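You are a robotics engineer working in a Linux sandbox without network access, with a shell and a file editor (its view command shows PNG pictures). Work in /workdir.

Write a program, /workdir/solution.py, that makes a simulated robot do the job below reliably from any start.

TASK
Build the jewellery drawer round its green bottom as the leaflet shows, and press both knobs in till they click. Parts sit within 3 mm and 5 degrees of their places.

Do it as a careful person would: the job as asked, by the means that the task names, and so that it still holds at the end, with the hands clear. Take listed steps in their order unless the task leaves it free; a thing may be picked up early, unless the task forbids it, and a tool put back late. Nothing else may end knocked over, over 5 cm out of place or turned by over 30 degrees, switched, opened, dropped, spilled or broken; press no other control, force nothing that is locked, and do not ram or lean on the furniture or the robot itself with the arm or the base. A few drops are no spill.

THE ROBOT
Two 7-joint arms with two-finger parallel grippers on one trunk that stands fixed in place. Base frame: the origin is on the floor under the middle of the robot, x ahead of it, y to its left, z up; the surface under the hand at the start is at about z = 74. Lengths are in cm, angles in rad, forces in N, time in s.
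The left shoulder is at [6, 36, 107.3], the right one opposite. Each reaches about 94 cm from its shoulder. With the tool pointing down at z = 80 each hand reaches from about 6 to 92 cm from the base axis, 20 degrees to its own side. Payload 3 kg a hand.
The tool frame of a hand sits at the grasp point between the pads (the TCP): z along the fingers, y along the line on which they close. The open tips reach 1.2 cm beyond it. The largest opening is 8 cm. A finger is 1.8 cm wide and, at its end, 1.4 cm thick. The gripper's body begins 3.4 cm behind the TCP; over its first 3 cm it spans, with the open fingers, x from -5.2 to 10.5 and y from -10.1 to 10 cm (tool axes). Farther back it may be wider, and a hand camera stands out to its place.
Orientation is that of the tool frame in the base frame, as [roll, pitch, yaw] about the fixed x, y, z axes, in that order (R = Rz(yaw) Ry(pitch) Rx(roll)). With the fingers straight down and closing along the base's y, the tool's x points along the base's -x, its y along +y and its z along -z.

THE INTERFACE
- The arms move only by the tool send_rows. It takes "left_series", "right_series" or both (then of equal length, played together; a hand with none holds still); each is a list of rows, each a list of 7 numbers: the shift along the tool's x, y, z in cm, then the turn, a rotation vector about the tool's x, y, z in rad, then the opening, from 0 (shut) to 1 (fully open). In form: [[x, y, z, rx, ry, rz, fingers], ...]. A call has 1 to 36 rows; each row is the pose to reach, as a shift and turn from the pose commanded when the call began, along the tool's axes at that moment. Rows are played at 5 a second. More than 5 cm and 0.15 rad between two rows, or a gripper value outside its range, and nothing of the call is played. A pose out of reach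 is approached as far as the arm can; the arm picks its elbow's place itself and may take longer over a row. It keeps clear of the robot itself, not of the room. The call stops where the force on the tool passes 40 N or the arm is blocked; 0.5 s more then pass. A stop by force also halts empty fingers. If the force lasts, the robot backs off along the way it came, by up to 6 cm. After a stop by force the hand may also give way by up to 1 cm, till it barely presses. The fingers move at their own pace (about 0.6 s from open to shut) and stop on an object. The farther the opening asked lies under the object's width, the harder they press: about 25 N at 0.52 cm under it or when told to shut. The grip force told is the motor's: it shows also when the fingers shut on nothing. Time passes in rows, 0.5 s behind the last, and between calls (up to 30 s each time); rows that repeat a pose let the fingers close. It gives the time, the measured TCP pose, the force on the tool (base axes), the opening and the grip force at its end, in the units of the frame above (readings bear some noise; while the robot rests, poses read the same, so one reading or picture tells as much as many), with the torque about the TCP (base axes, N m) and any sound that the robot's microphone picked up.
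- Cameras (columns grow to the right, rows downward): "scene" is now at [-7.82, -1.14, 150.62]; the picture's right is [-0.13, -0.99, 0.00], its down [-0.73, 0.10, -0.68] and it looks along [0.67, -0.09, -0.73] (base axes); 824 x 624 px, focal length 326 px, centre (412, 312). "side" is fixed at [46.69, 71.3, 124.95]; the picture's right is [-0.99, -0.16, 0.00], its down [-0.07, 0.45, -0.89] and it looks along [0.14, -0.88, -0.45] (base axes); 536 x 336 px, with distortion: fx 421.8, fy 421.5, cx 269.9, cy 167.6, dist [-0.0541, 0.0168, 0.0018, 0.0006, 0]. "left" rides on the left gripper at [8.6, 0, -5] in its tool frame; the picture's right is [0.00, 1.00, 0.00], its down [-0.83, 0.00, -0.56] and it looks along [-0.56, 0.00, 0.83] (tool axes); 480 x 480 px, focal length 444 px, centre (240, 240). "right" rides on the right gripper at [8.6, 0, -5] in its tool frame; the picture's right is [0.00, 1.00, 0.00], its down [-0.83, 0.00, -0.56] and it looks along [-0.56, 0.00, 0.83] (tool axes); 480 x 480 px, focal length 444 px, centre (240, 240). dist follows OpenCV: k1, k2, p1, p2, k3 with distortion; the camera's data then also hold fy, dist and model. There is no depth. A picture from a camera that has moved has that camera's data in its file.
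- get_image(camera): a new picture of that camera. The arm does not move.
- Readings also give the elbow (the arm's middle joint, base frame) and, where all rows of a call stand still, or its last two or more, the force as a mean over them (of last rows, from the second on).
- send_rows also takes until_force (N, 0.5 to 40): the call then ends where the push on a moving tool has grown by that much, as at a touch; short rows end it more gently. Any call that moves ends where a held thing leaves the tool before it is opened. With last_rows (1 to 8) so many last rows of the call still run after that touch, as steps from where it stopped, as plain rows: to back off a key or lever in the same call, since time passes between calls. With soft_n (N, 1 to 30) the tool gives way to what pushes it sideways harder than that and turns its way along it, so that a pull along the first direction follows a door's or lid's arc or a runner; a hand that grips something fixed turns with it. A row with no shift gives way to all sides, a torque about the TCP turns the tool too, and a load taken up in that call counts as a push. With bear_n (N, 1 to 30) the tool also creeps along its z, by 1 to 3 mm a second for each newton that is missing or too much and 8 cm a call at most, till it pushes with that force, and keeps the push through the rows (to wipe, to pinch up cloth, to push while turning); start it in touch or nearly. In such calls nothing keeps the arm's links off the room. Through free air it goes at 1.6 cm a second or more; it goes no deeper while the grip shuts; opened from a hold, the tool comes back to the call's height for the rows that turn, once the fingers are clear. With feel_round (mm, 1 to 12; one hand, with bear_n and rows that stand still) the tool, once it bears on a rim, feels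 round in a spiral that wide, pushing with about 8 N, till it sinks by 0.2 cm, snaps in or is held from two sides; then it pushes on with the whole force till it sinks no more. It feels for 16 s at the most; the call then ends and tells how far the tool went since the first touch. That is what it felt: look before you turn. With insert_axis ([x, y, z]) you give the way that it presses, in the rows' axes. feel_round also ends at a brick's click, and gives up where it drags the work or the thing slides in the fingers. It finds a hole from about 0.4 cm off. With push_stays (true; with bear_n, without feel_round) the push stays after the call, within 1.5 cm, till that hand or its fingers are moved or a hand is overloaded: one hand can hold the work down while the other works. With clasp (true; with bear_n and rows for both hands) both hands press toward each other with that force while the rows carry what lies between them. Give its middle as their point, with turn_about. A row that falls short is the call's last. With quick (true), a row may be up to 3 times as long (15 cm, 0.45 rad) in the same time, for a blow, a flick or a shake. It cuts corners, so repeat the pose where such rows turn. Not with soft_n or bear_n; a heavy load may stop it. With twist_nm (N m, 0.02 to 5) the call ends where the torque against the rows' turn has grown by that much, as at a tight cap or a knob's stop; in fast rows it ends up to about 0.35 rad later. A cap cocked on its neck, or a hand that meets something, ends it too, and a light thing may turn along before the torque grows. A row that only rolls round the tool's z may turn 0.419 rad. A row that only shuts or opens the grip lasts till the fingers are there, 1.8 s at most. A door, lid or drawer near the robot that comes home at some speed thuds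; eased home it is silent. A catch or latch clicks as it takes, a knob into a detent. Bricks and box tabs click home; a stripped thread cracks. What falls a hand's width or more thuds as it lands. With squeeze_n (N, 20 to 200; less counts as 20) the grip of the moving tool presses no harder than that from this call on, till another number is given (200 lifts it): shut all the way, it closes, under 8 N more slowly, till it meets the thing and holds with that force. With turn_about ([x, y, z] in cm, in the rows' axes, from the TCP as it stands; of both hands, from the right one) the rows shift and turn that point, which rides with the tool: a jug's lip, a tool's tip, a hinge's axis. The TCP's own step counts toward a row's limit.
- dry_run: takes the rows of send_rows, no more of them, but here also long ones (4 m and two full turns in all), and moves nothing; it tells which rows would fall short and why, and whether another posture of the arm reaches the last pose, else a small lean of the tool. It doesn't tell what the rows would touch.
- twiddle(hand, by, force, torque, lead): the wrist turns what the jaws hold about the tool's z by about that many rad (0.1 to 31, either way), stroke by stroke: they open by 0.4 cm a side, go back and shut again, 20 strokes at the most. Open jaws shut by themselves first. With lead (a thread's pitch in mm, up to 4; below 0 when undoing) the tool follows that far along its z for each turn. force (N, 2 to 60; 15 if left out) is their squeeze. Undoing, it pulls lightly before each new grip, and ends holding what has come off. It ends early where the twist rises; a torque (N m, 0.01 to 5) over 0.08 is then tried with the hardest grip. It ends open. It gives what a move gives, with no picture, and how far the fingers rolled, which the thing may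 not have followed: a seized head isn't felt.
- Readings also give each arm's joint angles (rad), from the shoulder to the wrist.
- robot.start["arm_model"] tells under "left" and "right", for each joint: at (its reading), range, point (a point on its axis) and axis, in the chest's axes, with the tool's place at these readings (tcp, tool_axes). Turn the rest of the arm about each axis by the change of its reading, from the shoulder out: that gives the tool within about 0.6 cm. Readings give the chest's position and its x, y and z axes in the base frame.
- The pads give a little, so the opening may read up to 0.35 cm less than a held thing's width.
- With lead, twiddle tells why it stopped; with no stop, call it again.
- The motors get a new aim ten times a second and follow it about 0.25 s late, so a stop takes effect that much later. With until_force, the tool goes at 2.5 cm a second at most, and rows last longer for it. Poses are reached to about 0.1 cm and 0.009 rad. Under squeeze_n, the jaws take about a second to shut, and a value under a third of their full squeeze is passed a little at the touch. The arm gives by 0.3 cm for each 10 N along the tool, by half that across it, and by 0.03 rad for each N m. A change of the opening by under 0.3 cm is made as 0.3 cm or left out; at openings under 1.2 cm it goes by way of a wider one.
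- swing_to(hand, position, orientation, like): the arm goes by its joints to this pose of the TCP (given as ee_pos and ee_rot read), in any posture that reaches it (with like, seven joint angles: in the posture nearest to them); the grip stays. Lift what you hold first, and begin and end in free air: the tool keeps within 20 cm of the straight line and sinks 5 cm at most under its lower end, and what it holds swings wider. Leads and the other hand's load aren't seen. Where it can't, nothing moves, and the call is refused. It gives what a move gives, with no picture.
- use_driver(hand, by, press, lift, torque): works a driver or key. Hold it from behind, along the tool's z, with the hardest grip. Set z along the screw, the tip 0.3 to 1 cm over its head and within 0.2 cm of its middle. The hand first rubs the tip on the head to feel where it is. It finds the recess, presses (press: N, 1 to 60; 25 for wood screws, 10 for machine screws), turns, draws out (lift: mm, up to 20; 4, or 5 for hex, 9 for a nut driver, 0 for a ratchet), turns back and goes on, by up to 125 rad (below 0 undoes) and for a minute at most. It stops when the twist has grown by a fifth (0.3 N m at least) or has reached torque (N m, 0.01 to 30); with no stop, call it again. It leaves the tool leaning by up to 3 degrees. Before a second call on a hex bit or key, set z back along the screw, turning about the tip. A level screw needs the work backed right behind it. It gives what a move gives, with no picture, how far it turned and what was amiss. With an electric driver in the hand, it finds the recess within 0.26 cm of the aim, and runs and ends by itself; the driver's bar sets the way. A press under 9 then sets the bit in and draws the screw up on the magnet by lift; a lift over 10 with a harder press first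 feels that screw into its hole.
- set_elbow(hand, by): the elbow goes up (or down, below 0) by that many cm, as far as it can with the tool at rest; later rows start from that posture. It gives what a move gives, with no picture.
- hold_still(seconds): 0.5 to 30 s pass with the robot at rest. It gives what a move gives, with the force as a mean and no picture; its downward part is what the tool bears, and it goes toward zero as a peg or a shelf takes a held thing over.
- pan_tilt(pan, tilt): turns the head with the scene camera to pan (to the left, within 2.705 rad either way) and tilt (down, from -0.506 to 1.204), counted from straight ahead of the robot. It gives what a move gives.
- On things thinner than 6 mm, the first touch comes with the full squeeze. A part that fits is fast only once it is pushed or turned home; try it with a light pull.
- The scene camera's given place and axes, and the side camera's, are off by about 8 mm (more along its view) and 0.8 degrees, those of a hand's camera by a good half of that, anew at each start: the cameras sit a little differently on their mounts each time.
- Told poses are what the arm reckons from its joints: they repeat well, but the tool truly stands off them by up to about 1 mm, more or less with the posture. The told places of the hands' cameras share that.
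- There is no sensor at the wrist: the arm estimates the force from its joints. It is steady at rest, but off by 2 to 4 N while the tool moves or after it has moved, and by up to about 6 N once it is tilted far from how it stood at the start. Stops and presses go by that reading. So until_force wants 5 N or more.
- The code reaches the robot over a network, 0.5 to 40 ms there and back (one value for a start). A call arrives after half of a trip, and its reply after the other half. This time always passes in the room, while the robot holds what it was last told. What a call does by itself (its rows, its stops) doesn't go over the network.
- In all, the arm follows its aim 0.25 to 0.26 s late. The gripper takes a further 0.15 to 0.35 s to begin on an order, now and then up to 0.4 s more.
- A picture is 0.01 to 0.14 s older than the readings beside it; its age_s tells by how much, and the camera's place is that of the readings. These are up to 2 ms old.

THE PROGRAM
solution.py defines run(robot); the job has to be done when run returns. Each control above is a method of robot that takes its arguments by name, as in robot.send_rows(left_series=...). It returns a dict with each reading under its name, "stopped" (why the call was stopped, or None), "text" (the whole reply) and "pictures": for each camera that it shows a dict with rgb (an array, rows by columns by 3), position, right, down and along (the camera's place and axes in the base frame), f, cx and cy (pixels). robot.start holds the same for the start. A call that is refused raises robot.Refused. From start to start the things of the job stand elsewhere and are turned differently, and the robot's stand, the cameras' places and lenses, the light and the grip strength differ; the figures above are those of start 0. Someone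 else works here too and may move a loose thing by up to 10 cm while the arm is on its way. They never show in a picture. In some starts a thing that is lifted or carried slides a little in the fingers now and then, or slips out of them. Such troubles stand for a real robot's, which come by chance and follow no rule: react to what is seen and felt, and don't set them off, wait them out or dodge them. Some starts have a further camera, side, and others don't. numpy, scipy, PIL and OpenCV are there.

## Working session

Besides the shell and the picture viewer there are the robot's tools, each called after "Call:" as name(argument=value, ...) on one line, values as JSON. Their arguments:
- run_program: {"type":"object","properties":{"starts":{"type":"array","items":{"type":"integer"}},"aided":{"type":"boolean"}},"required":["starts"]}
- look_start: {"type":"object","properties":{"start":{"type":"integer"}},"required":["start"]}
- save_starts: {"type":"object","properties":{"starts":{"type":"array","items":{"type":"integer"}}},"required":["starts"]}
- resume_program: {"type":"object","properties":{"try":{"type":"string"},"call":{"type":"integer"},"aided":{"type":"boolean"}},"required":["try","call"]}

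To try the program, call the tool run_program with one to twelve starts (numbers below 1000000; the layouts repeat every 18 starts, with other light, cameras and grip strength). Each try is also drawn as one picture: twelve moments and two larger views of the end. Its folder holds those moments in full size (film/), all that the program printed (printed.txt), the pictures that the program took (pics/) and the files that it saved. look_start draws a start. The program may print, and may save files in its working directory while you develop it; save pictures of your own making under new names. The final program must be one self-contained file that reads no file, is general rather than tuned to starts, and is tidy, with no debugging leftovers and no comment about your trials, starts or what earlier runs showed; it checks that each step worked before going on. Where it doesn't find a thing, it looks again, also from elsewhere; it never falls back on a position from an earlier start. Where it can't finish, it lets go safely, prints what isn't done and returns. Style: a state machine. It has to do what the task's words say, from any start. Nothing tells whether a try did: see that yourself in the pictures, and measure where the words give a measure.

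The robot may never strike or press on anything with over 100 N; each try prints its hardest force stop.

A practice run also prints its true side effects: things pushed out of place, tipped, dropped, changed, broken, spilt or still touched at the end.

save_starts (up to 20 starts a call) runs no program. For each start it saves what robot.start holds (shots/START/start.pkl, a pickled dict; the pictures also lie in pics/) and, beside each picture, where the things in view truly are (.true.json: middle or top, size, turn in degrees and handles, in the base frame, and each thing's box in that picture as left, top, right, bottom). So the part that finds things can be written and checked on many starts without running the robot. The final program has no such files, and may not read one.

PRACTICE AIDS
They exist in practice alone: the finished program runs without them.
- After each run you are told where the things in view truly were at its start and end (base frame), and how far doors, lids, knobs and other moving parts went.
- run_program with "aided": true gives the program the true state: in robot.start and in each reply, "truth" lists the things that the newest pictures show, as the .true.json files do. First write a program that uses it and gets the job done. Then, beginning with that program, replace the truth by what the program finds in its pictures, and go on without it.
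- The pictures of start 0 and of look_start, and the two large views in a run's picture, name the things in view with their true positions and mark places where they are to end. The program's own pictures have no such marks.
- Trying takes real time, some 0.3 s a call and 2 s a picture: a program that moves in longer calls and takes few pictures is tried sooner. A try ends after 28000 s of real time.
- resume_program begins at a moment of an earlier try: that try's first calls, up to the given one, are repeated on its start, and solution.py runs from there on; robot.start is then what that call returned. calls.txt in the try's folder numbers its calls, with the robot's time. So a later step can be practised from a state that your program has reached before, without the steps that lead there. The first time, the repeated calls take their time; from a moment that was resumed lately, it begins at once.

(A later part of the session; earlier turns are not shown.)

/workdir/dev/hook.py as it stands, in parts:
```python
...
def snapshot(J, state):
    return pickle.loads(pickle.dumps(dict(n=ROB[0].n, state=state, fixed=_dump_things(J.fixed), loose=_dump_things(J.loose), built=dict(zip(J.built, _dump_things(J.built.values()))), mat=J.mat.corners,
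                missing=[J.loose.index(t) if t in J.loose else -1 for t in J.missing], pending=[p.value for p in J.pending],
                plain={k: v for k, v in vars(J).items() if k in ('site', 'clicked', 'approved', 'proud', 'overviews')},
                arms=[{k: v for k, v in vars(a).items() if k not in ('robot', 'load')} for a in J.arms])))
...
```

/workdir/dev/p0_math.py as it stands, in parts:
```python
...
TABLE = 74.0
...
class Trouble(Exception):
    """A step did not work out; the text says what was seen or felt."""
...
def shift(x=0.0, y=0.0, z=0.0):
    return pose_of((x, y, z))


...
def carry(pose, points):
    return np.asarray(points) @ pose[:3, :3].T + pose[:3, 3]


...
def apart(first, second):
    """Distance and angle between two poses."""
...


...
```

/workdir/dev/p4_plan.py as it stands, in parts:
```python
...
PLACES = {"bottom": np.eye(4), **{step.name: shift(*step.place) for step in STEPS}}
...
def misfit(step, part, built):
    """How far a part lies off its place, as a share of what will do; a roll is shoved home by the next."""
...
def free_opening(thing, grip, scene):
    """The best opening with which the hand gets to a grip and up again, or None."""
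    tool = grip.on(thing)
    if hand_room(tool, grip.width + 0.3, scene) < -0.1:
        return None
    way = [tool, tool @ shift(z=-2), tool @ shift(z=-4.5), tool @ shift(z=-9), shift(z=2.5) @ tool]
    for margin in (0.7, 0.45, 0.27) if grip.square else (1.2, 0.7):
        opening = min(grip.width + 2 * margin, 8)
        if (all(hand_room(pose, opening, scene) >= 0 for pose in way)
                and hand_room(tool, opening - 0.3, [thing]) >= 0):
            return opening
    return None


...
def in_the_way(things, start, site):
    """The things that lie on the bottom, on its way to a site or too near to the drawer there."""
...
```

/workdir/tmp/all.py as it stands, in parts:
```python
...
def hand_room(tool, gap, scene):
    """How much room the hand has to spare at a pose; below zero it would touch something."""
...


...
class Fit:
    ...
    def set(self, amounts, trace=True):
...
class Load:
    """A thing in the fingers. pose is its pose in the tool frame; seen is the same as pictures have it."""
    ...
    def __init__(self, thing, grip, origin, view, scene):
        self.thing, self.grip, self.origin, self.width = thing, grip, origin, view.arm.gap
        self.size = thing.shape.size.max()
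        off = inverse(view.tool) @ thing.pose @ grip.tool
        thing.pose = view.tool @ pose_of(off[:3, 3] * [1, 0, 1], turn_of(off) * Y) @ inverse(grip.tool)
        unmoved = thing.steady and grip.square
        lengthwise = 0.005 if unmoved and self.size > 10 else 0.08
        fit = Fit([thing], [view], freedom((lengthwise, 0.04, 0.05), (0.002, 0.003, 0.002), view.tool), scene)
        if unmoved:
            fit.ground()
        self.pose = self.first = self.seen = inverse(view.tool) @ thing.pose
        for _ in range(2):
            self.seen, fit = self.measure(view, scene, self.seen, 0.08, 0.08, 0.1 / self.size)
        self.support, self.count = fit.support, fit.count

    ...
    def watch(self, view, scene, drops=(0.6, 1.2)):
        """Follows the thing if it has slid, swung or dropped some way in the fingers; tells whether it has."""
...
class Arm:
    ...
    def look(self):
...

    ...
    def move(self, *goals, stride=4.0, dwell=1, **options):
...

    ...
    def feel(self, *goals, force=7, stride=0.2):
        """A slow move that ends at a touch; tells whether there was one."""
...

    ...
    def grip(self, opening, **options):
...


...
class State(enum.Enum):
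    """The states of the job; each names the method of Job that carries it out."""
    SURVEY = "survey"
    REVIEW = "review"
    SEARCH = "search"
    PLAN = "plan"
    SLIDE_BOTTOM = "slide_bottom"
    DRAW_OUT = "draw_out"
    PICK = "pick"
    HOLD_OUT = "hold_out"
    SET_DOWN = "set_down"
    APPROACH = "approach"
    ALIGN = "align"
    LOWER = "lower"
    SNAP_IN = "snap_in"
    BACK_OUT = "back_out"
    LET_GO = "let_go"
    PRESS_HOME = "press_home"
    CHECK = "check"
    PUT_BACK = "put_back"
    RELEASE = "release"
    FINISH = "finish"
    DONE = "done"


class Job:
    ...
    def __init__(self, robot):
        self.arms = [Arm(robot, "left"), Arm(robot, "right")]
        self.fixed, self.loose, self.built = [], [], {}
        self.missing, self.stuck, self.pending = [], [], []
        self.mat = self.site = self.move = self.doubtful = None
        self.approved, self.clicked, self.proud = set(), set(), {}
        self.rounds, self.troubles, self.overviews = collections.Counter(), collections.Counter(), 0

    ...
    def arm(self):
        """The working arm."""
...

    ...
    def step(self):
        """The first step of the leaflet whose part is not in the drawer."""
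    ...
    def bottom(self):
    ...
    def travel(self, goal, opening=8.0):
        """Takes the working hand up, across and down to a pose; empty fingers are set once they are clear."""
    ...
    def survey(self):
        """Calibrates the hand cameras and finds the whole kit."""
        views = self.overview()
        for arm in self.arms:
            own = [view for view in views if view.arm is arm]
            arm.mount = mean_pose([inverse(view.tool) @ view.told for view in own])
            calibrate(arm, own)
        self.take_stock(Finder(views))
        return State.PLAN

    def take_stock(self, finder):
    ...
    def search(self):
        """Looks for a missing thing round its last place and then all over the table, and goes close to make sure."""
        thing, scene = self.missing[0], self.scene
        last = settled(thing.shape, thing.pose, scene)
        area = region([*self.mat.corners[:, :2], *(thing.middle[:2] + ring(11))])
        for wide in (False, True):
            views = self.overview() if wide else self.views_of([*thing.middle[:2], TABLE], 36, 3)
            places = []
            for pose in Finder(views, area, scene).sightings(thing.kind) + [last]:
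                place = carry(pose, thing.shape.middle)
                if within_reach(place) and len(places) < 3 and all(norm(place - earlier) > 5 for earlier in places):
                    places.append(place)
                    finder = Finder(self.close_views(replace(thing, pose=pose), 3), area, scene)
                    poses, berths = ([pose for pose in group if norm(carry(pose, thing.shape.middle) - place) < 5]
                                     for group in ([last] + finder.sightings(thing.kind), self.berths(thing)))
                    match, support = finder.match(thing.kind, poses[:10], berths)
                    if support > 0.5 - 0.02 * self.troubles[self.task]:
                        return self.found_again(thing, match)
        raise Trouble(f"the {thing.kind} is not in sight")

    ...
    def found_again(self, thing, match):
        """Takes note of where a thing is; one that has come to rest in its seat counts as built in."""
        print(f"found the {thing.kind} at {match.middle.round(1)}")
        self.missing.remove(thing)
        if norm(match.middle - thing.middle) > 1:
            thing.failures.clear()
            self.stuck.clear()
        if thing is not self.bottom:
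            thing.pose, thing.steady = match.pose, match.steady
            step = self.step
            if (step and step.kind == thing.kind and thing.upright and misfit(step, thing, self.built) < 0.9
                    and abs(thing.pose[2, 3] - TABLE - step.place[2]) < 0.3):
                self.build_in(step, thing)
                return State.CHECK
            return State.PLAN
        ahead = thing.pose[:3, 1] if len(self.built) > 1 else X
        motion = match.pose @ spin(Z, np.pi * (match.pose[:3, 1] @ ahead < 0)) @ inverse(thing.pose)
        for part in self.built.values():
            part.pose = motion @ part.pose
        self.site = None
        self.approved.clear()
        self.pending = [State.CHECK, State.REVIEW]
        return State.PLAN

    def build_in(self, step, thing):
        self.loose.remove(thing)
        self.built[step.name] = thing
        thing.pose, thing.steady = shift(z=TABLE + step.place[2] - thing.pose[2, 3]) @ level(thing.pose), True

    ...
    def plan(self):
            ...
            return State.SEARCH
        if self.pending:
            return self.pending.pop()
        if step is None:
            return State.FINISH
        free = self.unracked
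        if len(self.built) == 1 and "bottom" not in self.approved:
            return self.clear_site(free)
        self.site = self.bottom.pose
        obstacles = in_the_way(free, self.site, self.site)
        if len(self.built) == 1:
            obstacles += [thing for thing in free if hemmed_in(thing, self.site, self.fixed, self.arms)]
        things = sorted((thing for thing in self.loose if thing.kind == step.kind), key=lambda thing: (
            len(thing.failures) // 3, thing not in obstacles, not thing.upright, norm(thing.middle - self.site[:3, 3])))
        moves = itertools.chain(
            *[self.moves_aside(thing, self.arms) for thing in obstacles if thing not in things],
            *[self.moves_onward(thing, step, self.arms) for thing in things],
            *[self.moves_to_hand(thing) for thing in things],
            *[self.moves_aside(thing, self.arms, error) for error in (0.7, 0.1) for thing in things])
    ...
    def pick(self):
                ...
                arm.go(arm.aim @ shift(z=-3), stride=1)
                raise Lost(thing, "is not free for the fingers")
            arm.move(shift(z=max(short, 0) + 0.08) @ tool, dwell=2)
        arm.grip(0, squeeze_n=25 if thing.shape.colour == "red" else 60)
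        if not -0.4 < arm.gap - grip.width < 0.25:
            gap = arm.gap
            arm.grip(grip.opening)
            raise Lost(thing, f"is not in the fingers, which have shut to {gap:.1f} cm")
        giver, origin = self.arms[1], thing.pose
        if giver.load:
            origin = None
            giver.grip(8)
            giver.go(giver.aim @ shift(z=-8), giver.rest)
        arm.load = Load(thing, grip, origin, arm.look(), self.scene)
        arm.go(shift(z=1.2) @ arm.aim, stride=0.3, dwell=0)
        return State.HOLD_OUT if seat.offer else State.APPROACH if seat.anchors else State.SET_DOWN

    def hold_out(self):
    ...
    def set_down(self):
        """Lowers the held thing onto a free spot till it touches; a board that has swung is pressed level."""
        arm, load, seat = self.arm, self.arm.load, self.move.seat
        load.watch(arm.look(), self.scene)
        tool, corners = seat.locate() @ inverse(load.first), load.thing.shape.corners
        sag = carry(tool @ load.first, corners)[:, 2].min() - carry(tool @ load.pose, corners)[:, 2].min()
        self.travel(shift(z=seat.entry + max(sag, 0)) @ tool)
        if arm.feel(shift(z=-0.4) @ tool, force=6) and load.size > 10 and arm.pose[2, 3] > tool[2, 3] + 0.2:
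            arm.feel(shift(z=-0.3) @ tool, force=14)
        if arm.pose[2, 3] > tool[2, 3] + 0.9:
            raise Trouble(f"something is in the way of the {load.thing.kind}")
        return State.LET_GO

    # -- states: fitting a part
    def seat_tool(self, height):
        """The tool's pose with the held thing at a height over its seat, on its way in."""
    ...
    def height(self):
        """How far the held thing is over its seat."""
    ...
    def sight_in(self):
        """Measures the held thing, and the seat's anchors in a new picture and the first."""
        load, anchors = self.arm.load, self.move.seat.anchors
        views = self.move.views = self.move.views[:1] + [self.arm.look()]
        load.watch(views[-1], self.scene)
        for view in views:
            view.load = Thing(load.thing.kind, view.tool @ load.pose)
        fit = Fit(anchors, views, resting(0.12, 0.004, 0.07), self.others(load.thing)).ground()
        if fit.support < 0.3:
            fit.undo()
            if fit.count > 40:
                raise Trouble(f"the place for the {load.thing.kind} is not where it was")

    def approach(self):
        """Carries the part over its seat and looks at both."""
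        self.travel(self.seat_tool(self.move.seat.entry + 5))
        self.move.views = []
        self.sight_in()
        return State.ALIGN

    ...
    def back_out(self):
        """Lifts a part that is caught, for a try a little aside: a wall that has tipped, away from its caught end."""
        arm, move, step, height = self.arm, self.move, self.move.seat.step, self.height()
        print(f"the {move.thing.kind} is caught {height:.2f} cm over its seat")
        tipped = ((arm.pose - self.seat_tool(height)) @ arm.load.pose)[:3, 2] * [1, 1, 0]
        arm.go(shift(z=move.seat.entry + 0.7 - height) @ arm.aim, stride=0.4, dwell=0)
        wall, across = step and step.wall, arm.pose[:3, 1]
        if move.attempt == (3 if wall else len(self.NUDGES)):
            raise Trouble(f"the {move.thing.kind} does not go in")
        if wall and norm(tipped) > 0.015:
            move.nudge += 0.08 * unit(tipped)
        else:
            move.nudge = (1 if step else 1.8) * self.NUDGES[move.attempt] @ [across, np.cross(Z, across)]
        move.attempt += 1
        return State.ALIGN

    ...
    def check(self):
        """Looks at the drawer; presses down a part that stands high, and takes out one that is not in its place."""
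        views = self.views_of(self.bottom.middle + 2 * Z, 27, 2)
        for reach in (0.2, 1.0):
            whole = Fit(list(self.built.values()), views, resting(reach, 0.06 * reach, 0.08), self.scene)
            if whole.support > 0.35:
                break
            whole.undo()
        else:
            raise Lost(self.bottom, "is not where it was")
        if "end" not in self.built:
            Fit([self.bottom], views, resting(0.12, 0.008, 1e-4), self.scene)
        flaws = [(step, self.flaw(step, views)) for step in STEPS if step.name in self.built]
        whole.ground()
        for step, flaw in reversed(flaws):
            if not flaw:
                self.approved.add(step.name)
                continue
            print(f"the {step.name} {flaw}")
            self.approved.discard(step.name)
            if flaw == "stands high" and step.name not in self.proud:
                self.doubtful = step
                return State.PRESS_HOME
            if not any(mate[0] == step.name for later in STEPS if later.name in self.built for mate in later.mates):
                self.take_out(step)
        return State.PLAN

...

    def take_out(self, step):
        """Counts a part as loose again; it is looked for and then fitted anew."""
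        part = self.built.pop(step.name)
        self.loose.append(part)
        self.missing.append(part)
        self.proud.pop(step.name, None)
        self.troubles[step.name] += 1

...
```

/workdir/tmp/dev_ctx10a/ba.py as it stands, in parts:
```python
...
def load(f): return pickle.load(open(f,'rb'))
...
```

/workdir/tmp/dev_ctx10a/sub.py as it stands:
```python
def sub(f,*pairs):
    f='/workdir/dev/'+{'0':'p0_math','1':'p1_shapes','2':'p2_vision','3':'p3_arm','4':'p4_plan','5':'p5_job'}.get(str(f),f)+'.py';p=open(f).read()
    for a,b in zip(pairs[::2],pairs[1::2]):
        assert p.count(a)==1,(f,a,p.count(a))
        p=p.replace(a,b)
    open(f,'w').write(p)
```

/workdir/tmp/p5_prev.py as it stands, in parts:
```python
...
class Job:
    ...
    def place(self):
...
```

```bash
cd /workdir && cp -r dev tmp/dev_ctx10b && cat > tmp/e.py <<'E'
import sys; sys.path.insert(0,'/workdir/dev')
from sub import sub
sub(3,'''        self.size = thing.shape.size.max()
''','''        self.size, self.blocked = thing.shape.size.max(), False
''')
sub(4,'hand_room(tool, grip.width + 0.3, scene) < -0.1','hand_room(tool, grip.width, scene) < -0.1')
sub(5,
'''    SET_DOWN = "set_down"
''','''    SET_DOWN = "set_down"
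    STRAIGHTEN = "straighten"
''',
'''        self.approved, self.clicked, self.proud = set(), set(), {}
''','''        self.approved, self.clicked, self.straightened, self.proud = set(), set(), set(), {}
''',
'''        thing, scene = self.missing[0], self.scene
''','''        thing, scene = self.missing[0], self.scene + self.missing[1:]
''',
'''        """Takes note of where a thing is; one that has come to rest in its seat counts as built in."""
''','''        """Takes note of where a thing is; what is built round the bottom goes with it."""
''',
'''            step = self.step
            if (step and step.kind == thing.kind and thing.upright and misfit(step, thing, self.built) < 0.9
                    and abs(thing.pose[2, 3] - TABLE - step.place[2]) < 0.3):
                self.build_in(step, thing)
                return State.CHECK
            return State.PLAN
''','''            return State.PLAN
''',
'''    def build_in(self, step, thing):
''','''    def sits_in(self, step, thing):
        """Whether a loose part has come to rest in its seat."""
        return (thing.kind == step.kind and thing.upright and misfit(step, thing, self.built) < 0.9
                and abs(thing.pose[2, 3] - TABLE - step.place[2]) < 0.3)

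    def stands_by(self, thing):
        """Whether a loose part is a side that still stands in its joint, and may be set straight there."""
        if not thing.kind.endswith("side") or thing.kind in self.straightened or "face" not in self.built:
            return False
        distance, angle = apart(thing.pose @ shift(y=-7), self.bottom.pose @ PLACES[thing.kind] @ shift(y=-7))
        return distance < 0.35 and angle < 0.2

    def build_in(self, step, thing):
''',
'''        self.site = self.bottom.pose
        obstacles = in_the_way(free, self.site, self.site)
''','''        seated = next((thing for thing in free if self.sits_in(step, thing)), None)
        if seated:
            self.build_in(step, seated)
            return State.CHECK
        self.site = self.bottom.pose
        obstacles = [thing for thing in in_the_way(free, self.site, self.site) if not self.stands_by(thing)]
''',
'''        giver, origin = self.arms[1], thing.pose
''','''        giver, origin, in_joint = self.arms[1], thing.pose, seat.step and self.stands_by(thing)
''',
'''        arm.load = Load(thing, grip, origin, arm.look(), self.scene)
''','''        arm.load = Load(thing, grip, origin, arm.look(), self.scene)
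        if in_joint:
            return State.STRAIGHTEN
''',
'''        sag = carry(tool @ load.first, corners)[:, 2].min() - carry(tool @ load.pose, corners)[:, 2].min()
        self.travel(shift(z=seat.entry + max(sag, 0)) @ tool)
''','''        sag = max(carry(tool @ load.first, corners)[:, 2].min() - carry(tool @ load.pose, corners)[:, 2].min(), 0)
        self.travel(shift(z=seat.entry + sag) @ tool)
''',
'''        if arm.pose[2, 3] > tool[2, 3] + 0.9:
            raise Trouble(f"something is in the way of the {load.thing.kind}")
        return State.LET_GO
''','''        if arm.pose[2, 3] < tool[2, 3] + sag + 0.9:
            return State.LET_GO
        if load.blocked:
            return State.RELEASE
        load.blocked, load.origin = True, None
        load.thing.stopovers.append(carry(seat.locate(), load.thing.shape.middle)[:2])
        raise Trouble(f"something is in the way of the {load.thing.kind}")
''',
'''        """Measures the held thing, and the seat's anchors in a new picture and the first."""
''','''        """Measures the held thing, and the seat's anchors in a new picture and the first.

        The end shows the camera too little to be fitted once it has slid in the fingers.
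        """
''',
'''        load.watch(views[-1], self.scene)
        for view''','''        if load.watch(views[-1], self.scene) and load.thing.kind == "end":
            raise Trouble("the end has to be gripped anew")
        for view''',
'''    def approach(self):
''','''    def straighten(self):
        """Swings a side about its joint, back onto its place."""
        self.straightened.add(self.move.thing.kind)
        self.arm.feel(self.seat_tool(self.height()), force=12, stride=0.1)
        return State.LET_GO

    def approach(self):
''',
'(3 if wall else len(self.NUDGES))','(2 if wall else len(self.NUDGES))',
'''                self.take_out(step)
''','''                self.take_out(step, measured=flaw == "sits askew")
''',
'''    def take_out(self, step):
        """Counts a part as loose again; it is looked for and then fitted anew."""
        part = self.built.pop(step.name)
        self.loose.append(part)
        self.missing.append(part)
''','''    def take_out(self, step, measured):
        """Counts a part as loose again, to be fitted anew; unless it has been measured, it is looked for first."""
        part = self.built.pop(step.name)
        self.loose.append(part)
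        if not measured:
            self.missing.append(part)
''')
E
python3 tmp/e.py && awk 'length>120' dev/p[0-9]*.py | grep -v "# DEV"; sed -n 300,372p dev/p4_plan.py; grep -n "^def in_the_way" -A14 dev/p4_plan.py; grep -n "^def apart" -A5 dev/p0_math.py;  grep -E "^== (plan|check)" runs/031_start5013/log.txt | head -20 | tr '\n' ' '; grep -E "^== (plan|check)" runs/031_start88/log.txt | head -20 | tr '\n' ' '; grep -E "^== (plan|check|search)" runs/031_start102/log.txt | tail -6 | tr '\n' ' '
```

```text
    openings = {}
    for _, arm, grip, seat, place in sorted(options, key=lambda option: option[0]):
        if grip not in openings:
            openings[grip] = grip.opening if arm.load else free_opening(thing, grip, scene)
        if openings[grip] and all(hand_room(shift(z=up) @ place @ grip.tool, grip.width, scene) >= -0.12
                                  for up in (0, 2)):
            yield Move(thing, arm, replace(grip, opening=openings[grip]), seat)


def usable(thing, grips, arms, scene):
    """The best few of the grips that are in reach and have room."""
    grips = sorted(grips, key=lambda grip: grip.cost + min(failure_cost(thing, arm, grip) for arm in arms))
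    near = (grip for grip in grips
            if any(min(arm.slack(grip.on(thing)), arm.slack(grip.on(thing) @ shift(z=-9))) > 0 for arm in arms))
    return itertools.islice((grip for grip in near if arms[0].load or free_opening(thing, grip, scene)), 6)


def failure_cost(thing, arm, grip):
    """What speaks against a grip because ones like it have failed."""
    return sum(1 + (arm is other) for other, failed in thing.failures
               if np.dot(apart(grip.tool, failed.tool), (1, 2)) < 0.8)


def untried_first(moves):
    """The moves in their order, but those last whose like has failed twice."""
    later = []
    for move in moves:
        if failure_cost(move.thing, move.arm, move.grip) < 4:
            yield move
        else:
            later.append(move)
    yield from later


def landing(shape, grip, stance):
    """The least askew pose on the table at which the hand has room and from which a shape falls into a stance."""
    axis = np.cross((stance @ grip.tool)[:3, 2], -Z)
    limit = 0.7 * tipping(shape, stance, unit(np.cross(axis, Z))) if norm(axis) > 0.1 else 0.0
    for askew in np.arange(0, min(limit, 0.55) + 1e-6, 0.06):
        pose = on_table(shape, spin(unit(axis), askew) @ stance)
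        if hand_room(pose @ grip.tool, grip.width + 0.5, []) >= -0.03:
            return pose
    return None


def free_places(thing, stance, mat, scene, arms):
    """Shifts and turns that lay a thing on the mat with room round it and in easy reach, each with a cost."""
    corner, cell = np.array([16.0, -68.0]), 0.5
    cells = np.insert(np.indices((176, 272)).transpose(1, 2, 0) * cell + corner, 2, TABLE + 0.3, axis=2)
    spare = np.min([other.distance(cells) for other in scene] + [1 - mat.distance(cells)], axis=0)
    spots = np.mgrid[32:86:2.0, -52:53:2.0].reshape(2, -1).T
    nearest = np.min([norm(spots - arm.shoulder[:2]) for arm in arms], axis=0)
    effort = 0.15 * norm(spots - thing.middle[:2]) + 0.5 * np.maximum(abs(nearest - 54) - 10, 0)
    effort += sum(6 * (norm(spots - spot) < 3) for spot in thing.stopovers)
    places = []
    for turn in np.arange(8) * np.pi / 4:
        outline = np.unique(np.rint(carry(spin(Z, turn) @ stance, thing.shape.skin)[:, :2] / cell), axis=0)
        least = spare[tuple(((spots[:, None] - corner) / cell + outline).astype(int).T)].min(0)
        costs = effort - 2 * np.minimum(least, 4) - 0.5 * np.minimum(least, 6)
        places += [(costs[k], shift(*spots[k]) @ spin(Z, turn)) for k in np.argsort(costs + 99 * (least < 1.2))[:40]
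                   if least[k] >= 1.2]
    return places


def swept(start, goal):
    """Points along the rim of the bottom on its way from one pose to another."""
    turn, way = wrap(yaw_of(goal) - yaw_of(start)), goal[:3, 3] - start[:3, 3]
    skin = SHAPES["bottom"].skin
    return np.vstack([carry(nudged(start, t * np.r_[way, turn * Z], start[:3, 3]), skin[::2])
                      for t in np.linspace(0, 1, 3 + int(norm(way) / 3 + abs(turn) * 5))])


def off_site(pose, site):
377:def in_the_way(things, start, site):
378-    """The things that lie on the bottom, on its way to a site or too near to the drawer there."""
379-    way, drawer, felt = swept(start, site), Thing("drawer", site, DRAWER), Thing("bottom", shift(z=0.25) @ start)
380-    found = []
381-    for thing in things:
382-        margin = 2.4 if thing.corners[:, 2].max() > TABLE + 3 else 0.8
383-        snug = min(room(carry(start, SHAPES["bottom"].skin), [thing]) - 0.05, 0.5)
384-        if ((off_site(start, site) > 0.7 and room(way, [thing]) < snug) or room(thing.skin, [felt]) < -0.15
385-                or (thing.kind != "face" and room(thing.skin, [drawer]) < margin)):
386-            found.append(thing)
387-    return found
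388-
389-
390-def hemmed_in(thing, site, fixed, arms):
391-    """Whether the drawer's walls would leave the hands no plain grip on a thing that lies where it was found."""
87:def apart(first, second):
88-    """Distance and angle between two poses."""
89-    step = inverse(first) @ second
90-    return norm(step[:3, 3]), norm(turn_of(step))
91-
92-
== plan #46  == check #59  == plan #65  == plan #91  == plan #94  == plan #112  == check #112  == plan #118  == check #141  == plan #148  == check #180  == plan #187  == check #219  == plan #226  == check #298  == plan #305  == plan #323  == plan #341  == plan #359  == plan #376  == plan #46  == plan #72  == check #85  == plan #91  == check #118  == plan #125  == check #161  == plan #168  == check #204  == plan #211  == plan #295  == check #295  == plan #301  == plan #319  == plan #337  == plan #361  == plan #388  == plan #434  == check #434  == check #453  == plan #615  == plan #640  == search #640  == plan #659  == check #659  == plan #665  
```

```bash
cd /workdir && sed -i "s/if k in ('site', 'clicked', 'approved', 'proud', 'overviews')/if k in ('site', 'clicked', 'approved', 'proud', 'overviews', 'straightened')/" dev/hook.py && python3 dev/build.py "resume=031_start5013:298" "stop=left divider"
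```

```text
2656 lines
```

Call:
resume_program(try="031_start5013", call=298, aided=true)

```text
start 5013: the program ran to its end; ended at 860 s after 351 calls; force stops 2, the hardest at 53 N; side effects: none; picture: runs/032_start5013/film.png
truly, at the start (base frame, cm): lined drawer bottom middle [55.0, -12.6, 74.2], turned -97.0 degrees; drawer face middle [42.6, -8.4, 76.5], turned -87.0 degrees; drawer end middle [36.2, -12.0, 76.8], turned -90.0 degrees; drawer side middle [58.3, 9.5, 76.8], turned -90.0 degrees; short divider middle [58.3, 18.0, 75.6], turned -90.0 degrees; drawer side middle [58.3, 5.0, 76.8], turned -90.0 degrees; short divider middle [58.3, 13.8, 75.6], turned -90.0 degrees; long divider middle [45.8, 12.5, 75.6], turned -90.0 degrees; ring roll middle [41.1, -48.9, 75.4], turned 80.0 degrees; ring roll middle [41.1, -27.6, 75.4], turned -56.0 degrees; ring roll middle [57.3, -34.2, 75.4], turned -145.0 degrees; watch pillow middle [73.1, -37.2, 75.8], turned 163.0 degrees; small cover middle [34.9, -36.3, 74.5], turned 83.0 degrees; drawer pull middle [52.2, 23.2, 76.1], turned -111.0 degrees; small cover middle [43.5, -40.4, 74.5], turned -91.0 degrees; drawer pull middle [36.8, 11.0, 76.1], turned -125.0 degrees
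truly, at the end (base frame, cm): lined drawer bottom middle [55.4, -12.6, 74.2], turned -96.0 degrees; drawer face middle [48.8, -11.9, 76.5], turned -96.0 degrees; drawer end middle [61.8, -13.4, 76.5], turned -96.0 degrees; drawer side middle [57.3, -2.9, 76.5], turned -96.0 degrees; short divider middle [58.3, 18.0, 75.6], turned -90.0 degrees; drawer side middle [55.1, -22.5, 76.5], turned -97.0 degrees; short divider middle [58.3, 13.8, 75.6], turned -90.0 degrees; long divider middle [55.5, -12.6, 75.7], turned -96.0 degrees; ring roll middle [41.1, -48.9, 75.4], turned 80.0 degrees; ring roll middle [41.1, -27.6, 75.4], turned -56.0 degrees; ring roll middle [57.3, -34.2, 75.4], turned -145.0 degrees; watch pillow middle [73.1, -37.2, 75.8], turned 163.0 degrees; small cover middle [34.9, -36.3, 74.5], turned 83.0 degrees; drawer pull middle [52.2, 23.2, 76.1], turned -111.0 degrees; small cover middle [43.5, -40.4, 74.5], turned -91.0 degrees; drawer pull middle [36.8, 11.0, 76.1], turned -125.0 degrees
[649 t860] Not done: left divider, right divider, back roll, middle roll, front roll, pillow, front cover, back cover, front knob, back knob, left pull, right pull
```

```bash
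cd /workdir && grep -vE "^  fit|^  #[0-9]+ t[0-9]+ . n[0-9]+ +p.*gap[0-9.]+ *$|FLAW face|== (lower|align|let_go)" runs/032_start5013/log.txt | cut -c1-190 | head -120
```

```text
== check #298 
  FLAW left side: off [-0.22 -0.02 -0.  ] turned 0.023 support 0.62 free 0.65 rise 0.09 proud None
  FLAW right side: off [ 0.19  0.01 -0.  ] turned -0.032 support 0.66 free 0.67 rise 0.06 proud None
  FLAW end: off [-0.25 -0.03 -0.  ] turned -0.003 support 0.81 free 0.79 rise 0.07 proud None
[305 t395] the end sits askew
[305 t395] the right side sits askew
[305 t395] the left side sits askew
== plan #305 
== pick #306 ('end', 'left', None, 'lean 0.00', 'width 1.0 open 2.4', '')
  #315 t414 l n9 until=8 p[ 61.89 -12.81  78.18] F[-0. -0. -1.] gap2.42  
  #316 t416 l n6 squee=60 p[ 61.88 -12.82  78.2 ] F[ 0. -2. -1.] gap1.01  
== set_down #318 
  #322 t423 l n7  p[41.73 -6.   80.28] F[ 0. -1. -0.] gap0.00 stopped in row 7: the held thing left the tool 
[322 t423] set_down: the end has slipped out of the fingers
== plan #322 
== search #322 
[341 t444] found the end at [40.1 -6.2 75.2]
== plan #341 
== review #341 
== plan #387 
== check #387 
== plan #393 
== pick #394 ('left side', 'left', 'left side', 'lean 0.00', 'width 1.0 open 2.4', '')
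  #400 t529 l n9 until=8 p[55.22 -2.42 78.36] F[1. 0. 1.] gap2.38  
  #401 t531 l n6 squee=60 p[55.22 -2.43 78.39] F[ 0. -1.  2.] gap0.94  
== straighten #402 
  #403 t532 l n3 until=12 p[55.18 -2.58 78.38] F[ 0.  0. -0.] gap0.94  
== check #405 
  FLAW left side: off [ 0.01 -0.   -0.  ] turned 0.004 support 0.73 free 0.74 rise -0.05 proud None
== plan #412 
== check #412 
  FLAW left side: off [ 0.01 -0.02 -0.  ] turned 0.004 support 0.73 free 0.73 rise -0.02 proud None
  FLAW right side: off [ 0.06  0.07 -0.  ] turned -0.013 support 0.65 free 0.66 rise 0.16 proud None
== plan #418 
== pick #419 ('end', 'right', None, 'lean 0.20', 'width 5.0 open 6.4', 'skew')
  #426 t566 r n9 until=8 p[39.66  2.68 76.55] F[-1. -3. -0.] gap6.40  
  #427 t568 r n6 squee=60 p[39.65  2.69 76.52] F[ 1. -2.  0.] gap0.00  
  #428 t569 r n6  p[39.35  2.84 77.09] F[ 1. -2. -0.] gap5.98 stopped in row 1: the force on the tool passed its limit at 53 N (the readings are from after the stop) 
[428 t569] pick: the end is not in the fingers, which have shut to 0.0 cm
== plan #428 
== search #428 
[447 t590] found the end at [42.  -5.6 74.5]
== plan #447 
== review #447 
== plan #493 
== check #493 
  FLAW left side: off [ 0.03 -0.03 -0.  ] turned 0.006 support 0.63 free 0.63 rise 0.08 proud None
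  FLAW right side: off [ 0.05  0.05 -0.  ] turned -0.013 support 0.65 free 0.65 rise 0.02 proud None
== plan #499 
== pick #500 ('end', 'right', None, 'lean 0.50', 'width 5.0 open 5.5', '')
  #507 t676 r n9 until=8 p[42.03 -0.37 75.51] F[1. 0. 3.] gap5.49  
  #508 t678 r n6 squee=60 p[42.03 -0.41 75.52] F[ 0. -3.  6.] gap4.93  
== set_down #510 
  #515 t693 r n13 until=6 p[ 82.07 -43.12  75.53] F[-1. -2. -0.] gap4.93 stopped in row 13: TOUCH 
  #519 dry right hand would fall short: row 2, 3, 4, 5 (row 2: the arm is stretched; short by 0.4 cm and 0.07 rad; another posture of the arm reaches the last pose)
== plan #525 
== pick #526 ('end', 'right', None, 'lean 0.00', 'width 5.0 open 6.4', '')
  #532 t712 r n9 until=8 p[ 82.08 -44.91  75.37] F[ 2. -1. -1.] gap6.40  
  #533 t714 r n6 squee=60 p[ 82.09 -44.91  75.38] F[ 2. -1. -0.] gap4.93  
== hold_out #535 
== plan #538 
== pick #539 ('end', 'left', None, 'lean 0.00', 'width 1.0 open 2.4', '')
  #547 t739 l n9 until=8 p[51.11 13.1  93.78] F[0. 0. 0.] gap2.42  
  #548 t741 l n6 squee=60 p[51.11 13.11 93.79] F[ 0. -0. -0.] gap1.01  
== set_down #552 
  #556 t756 l n13 until=6 p[66.03 22.11 78.22] F[ 2. -0.  0.] gap1.01 stopped in row 13: TOUCH 
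== plan #565 
== pick #566 ('end', 'left', 'end', 'lean 0.00', 'width 1.0 open 2.4', '')
  #572 t773 l n9 until=8 p[66.06 22.1  78.39] F[0. 0. 0.] gap2.34  
  #573 t775 l n6 squee=60 p[66.05 22.1  78.39] F[-0.  1. -0.] gap0.94  
== approach #575 
  #586 t791 l n6 until=7 p[ 61.84 -13.3   82.94] F[ 1. -0. -2.] gap0.94  
[587 t791] the end has moved 0.42 cm in the fingers
  #588 t793 l n7 until=7 p[ 61.9  -13.35  82.54] F[-1. -0. -2.] gap0.94  
  #590 t795 l n6 until=7 p[ 61.91 -13.37  81.67] F[ 0. -1.  0.] gap0.94  
  #592 t797 l n6 until=7 p[ 61.89 -13.36  80.81] F[ 0. -0. -0.] gap0.94  
  #594 t799 l n6 until=7 p[ 61.87 -13.36  80.02] F[ 0.  2. -1.] gap0.94  
  #596 t800 l n6 until=7 p[ 61.87 -13.32  79.2 ] F[-0. -1. -0.] gap0.94  
  #598 t802 l n6 until=7 p[ 61.88 -13.38  78.86] F[ 1. -0.  1.] gap0.94 stopped in row 6: TOUCH 
== check #601 
  FLAW left side: off [ 0.04  0.03 -0.  ] turned -0.005 support 0.74 free 0.74 rise -0.03 proud None
  FLAW right side: off [ 0.01  0.05 -0.  ] turned -0.005 support 0.66 free 0.68 rise 0.04 proud None
  FLAW end: off [ 0.04 -0.01 -0.  ] turned -0.002 support 0.74 free 0.81 rise 0.04 proud None
== plan #608 
== pick #609 ('long divider', 'left', 'long divider', 'lean 0.00', 'width 0.6 open 2.0', '')
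  #615 t822 l n9 until=8 p[45.83 12.52 76.67] F[-0.  1. -0.] gap1.99  
  #616 t824 l n6 squee=60 p[45.83 12.52 76.67] F[ 0.  1. -0.] gap0.53  
== approach #618 
  #629 t839 l n8 until=7 p[ 55.4  -12.76  81.19] F[1. 1. 1.] gap0.53  
  #631 t841 l n7 until=7 p[ 55.48 -12.67  80.27] F[0. 1. 0.] gap0.53  
  #633 t843 l n7 until=7 p[ 55.46 -12.56  79.36] F[-0. -1. -0.] gap0.53  
  #635 t845 l n7 until=7 p[ 55.52 -12.64  78.37] F[ 0. -1. -1.] gap0.53  
  #637 t847 l n7 until=7 p[ 55.55 -12.58  77.44] F[-1.  0.  0.] gap0.53  
  #639 t849 l n7 until=7 p[ 55.5  -12.62  76.87] F[-0. -1.  0.] gap0.53 stopped in row 7: TOUCH 
== check #642 
  FLAW long divider: off [ 0.02 -0.02 -0.  ] turned -0.001 support 0.77 free 0.78 rise 0.03 proud None
== plan #649 
[649 t860] Not done: left divider, right divider, back roll, middle roll, front roll, pillow, front cover, back cover, front knob, back knob, left pull, right pull
[649 t860] calls 649 cpu 34
```

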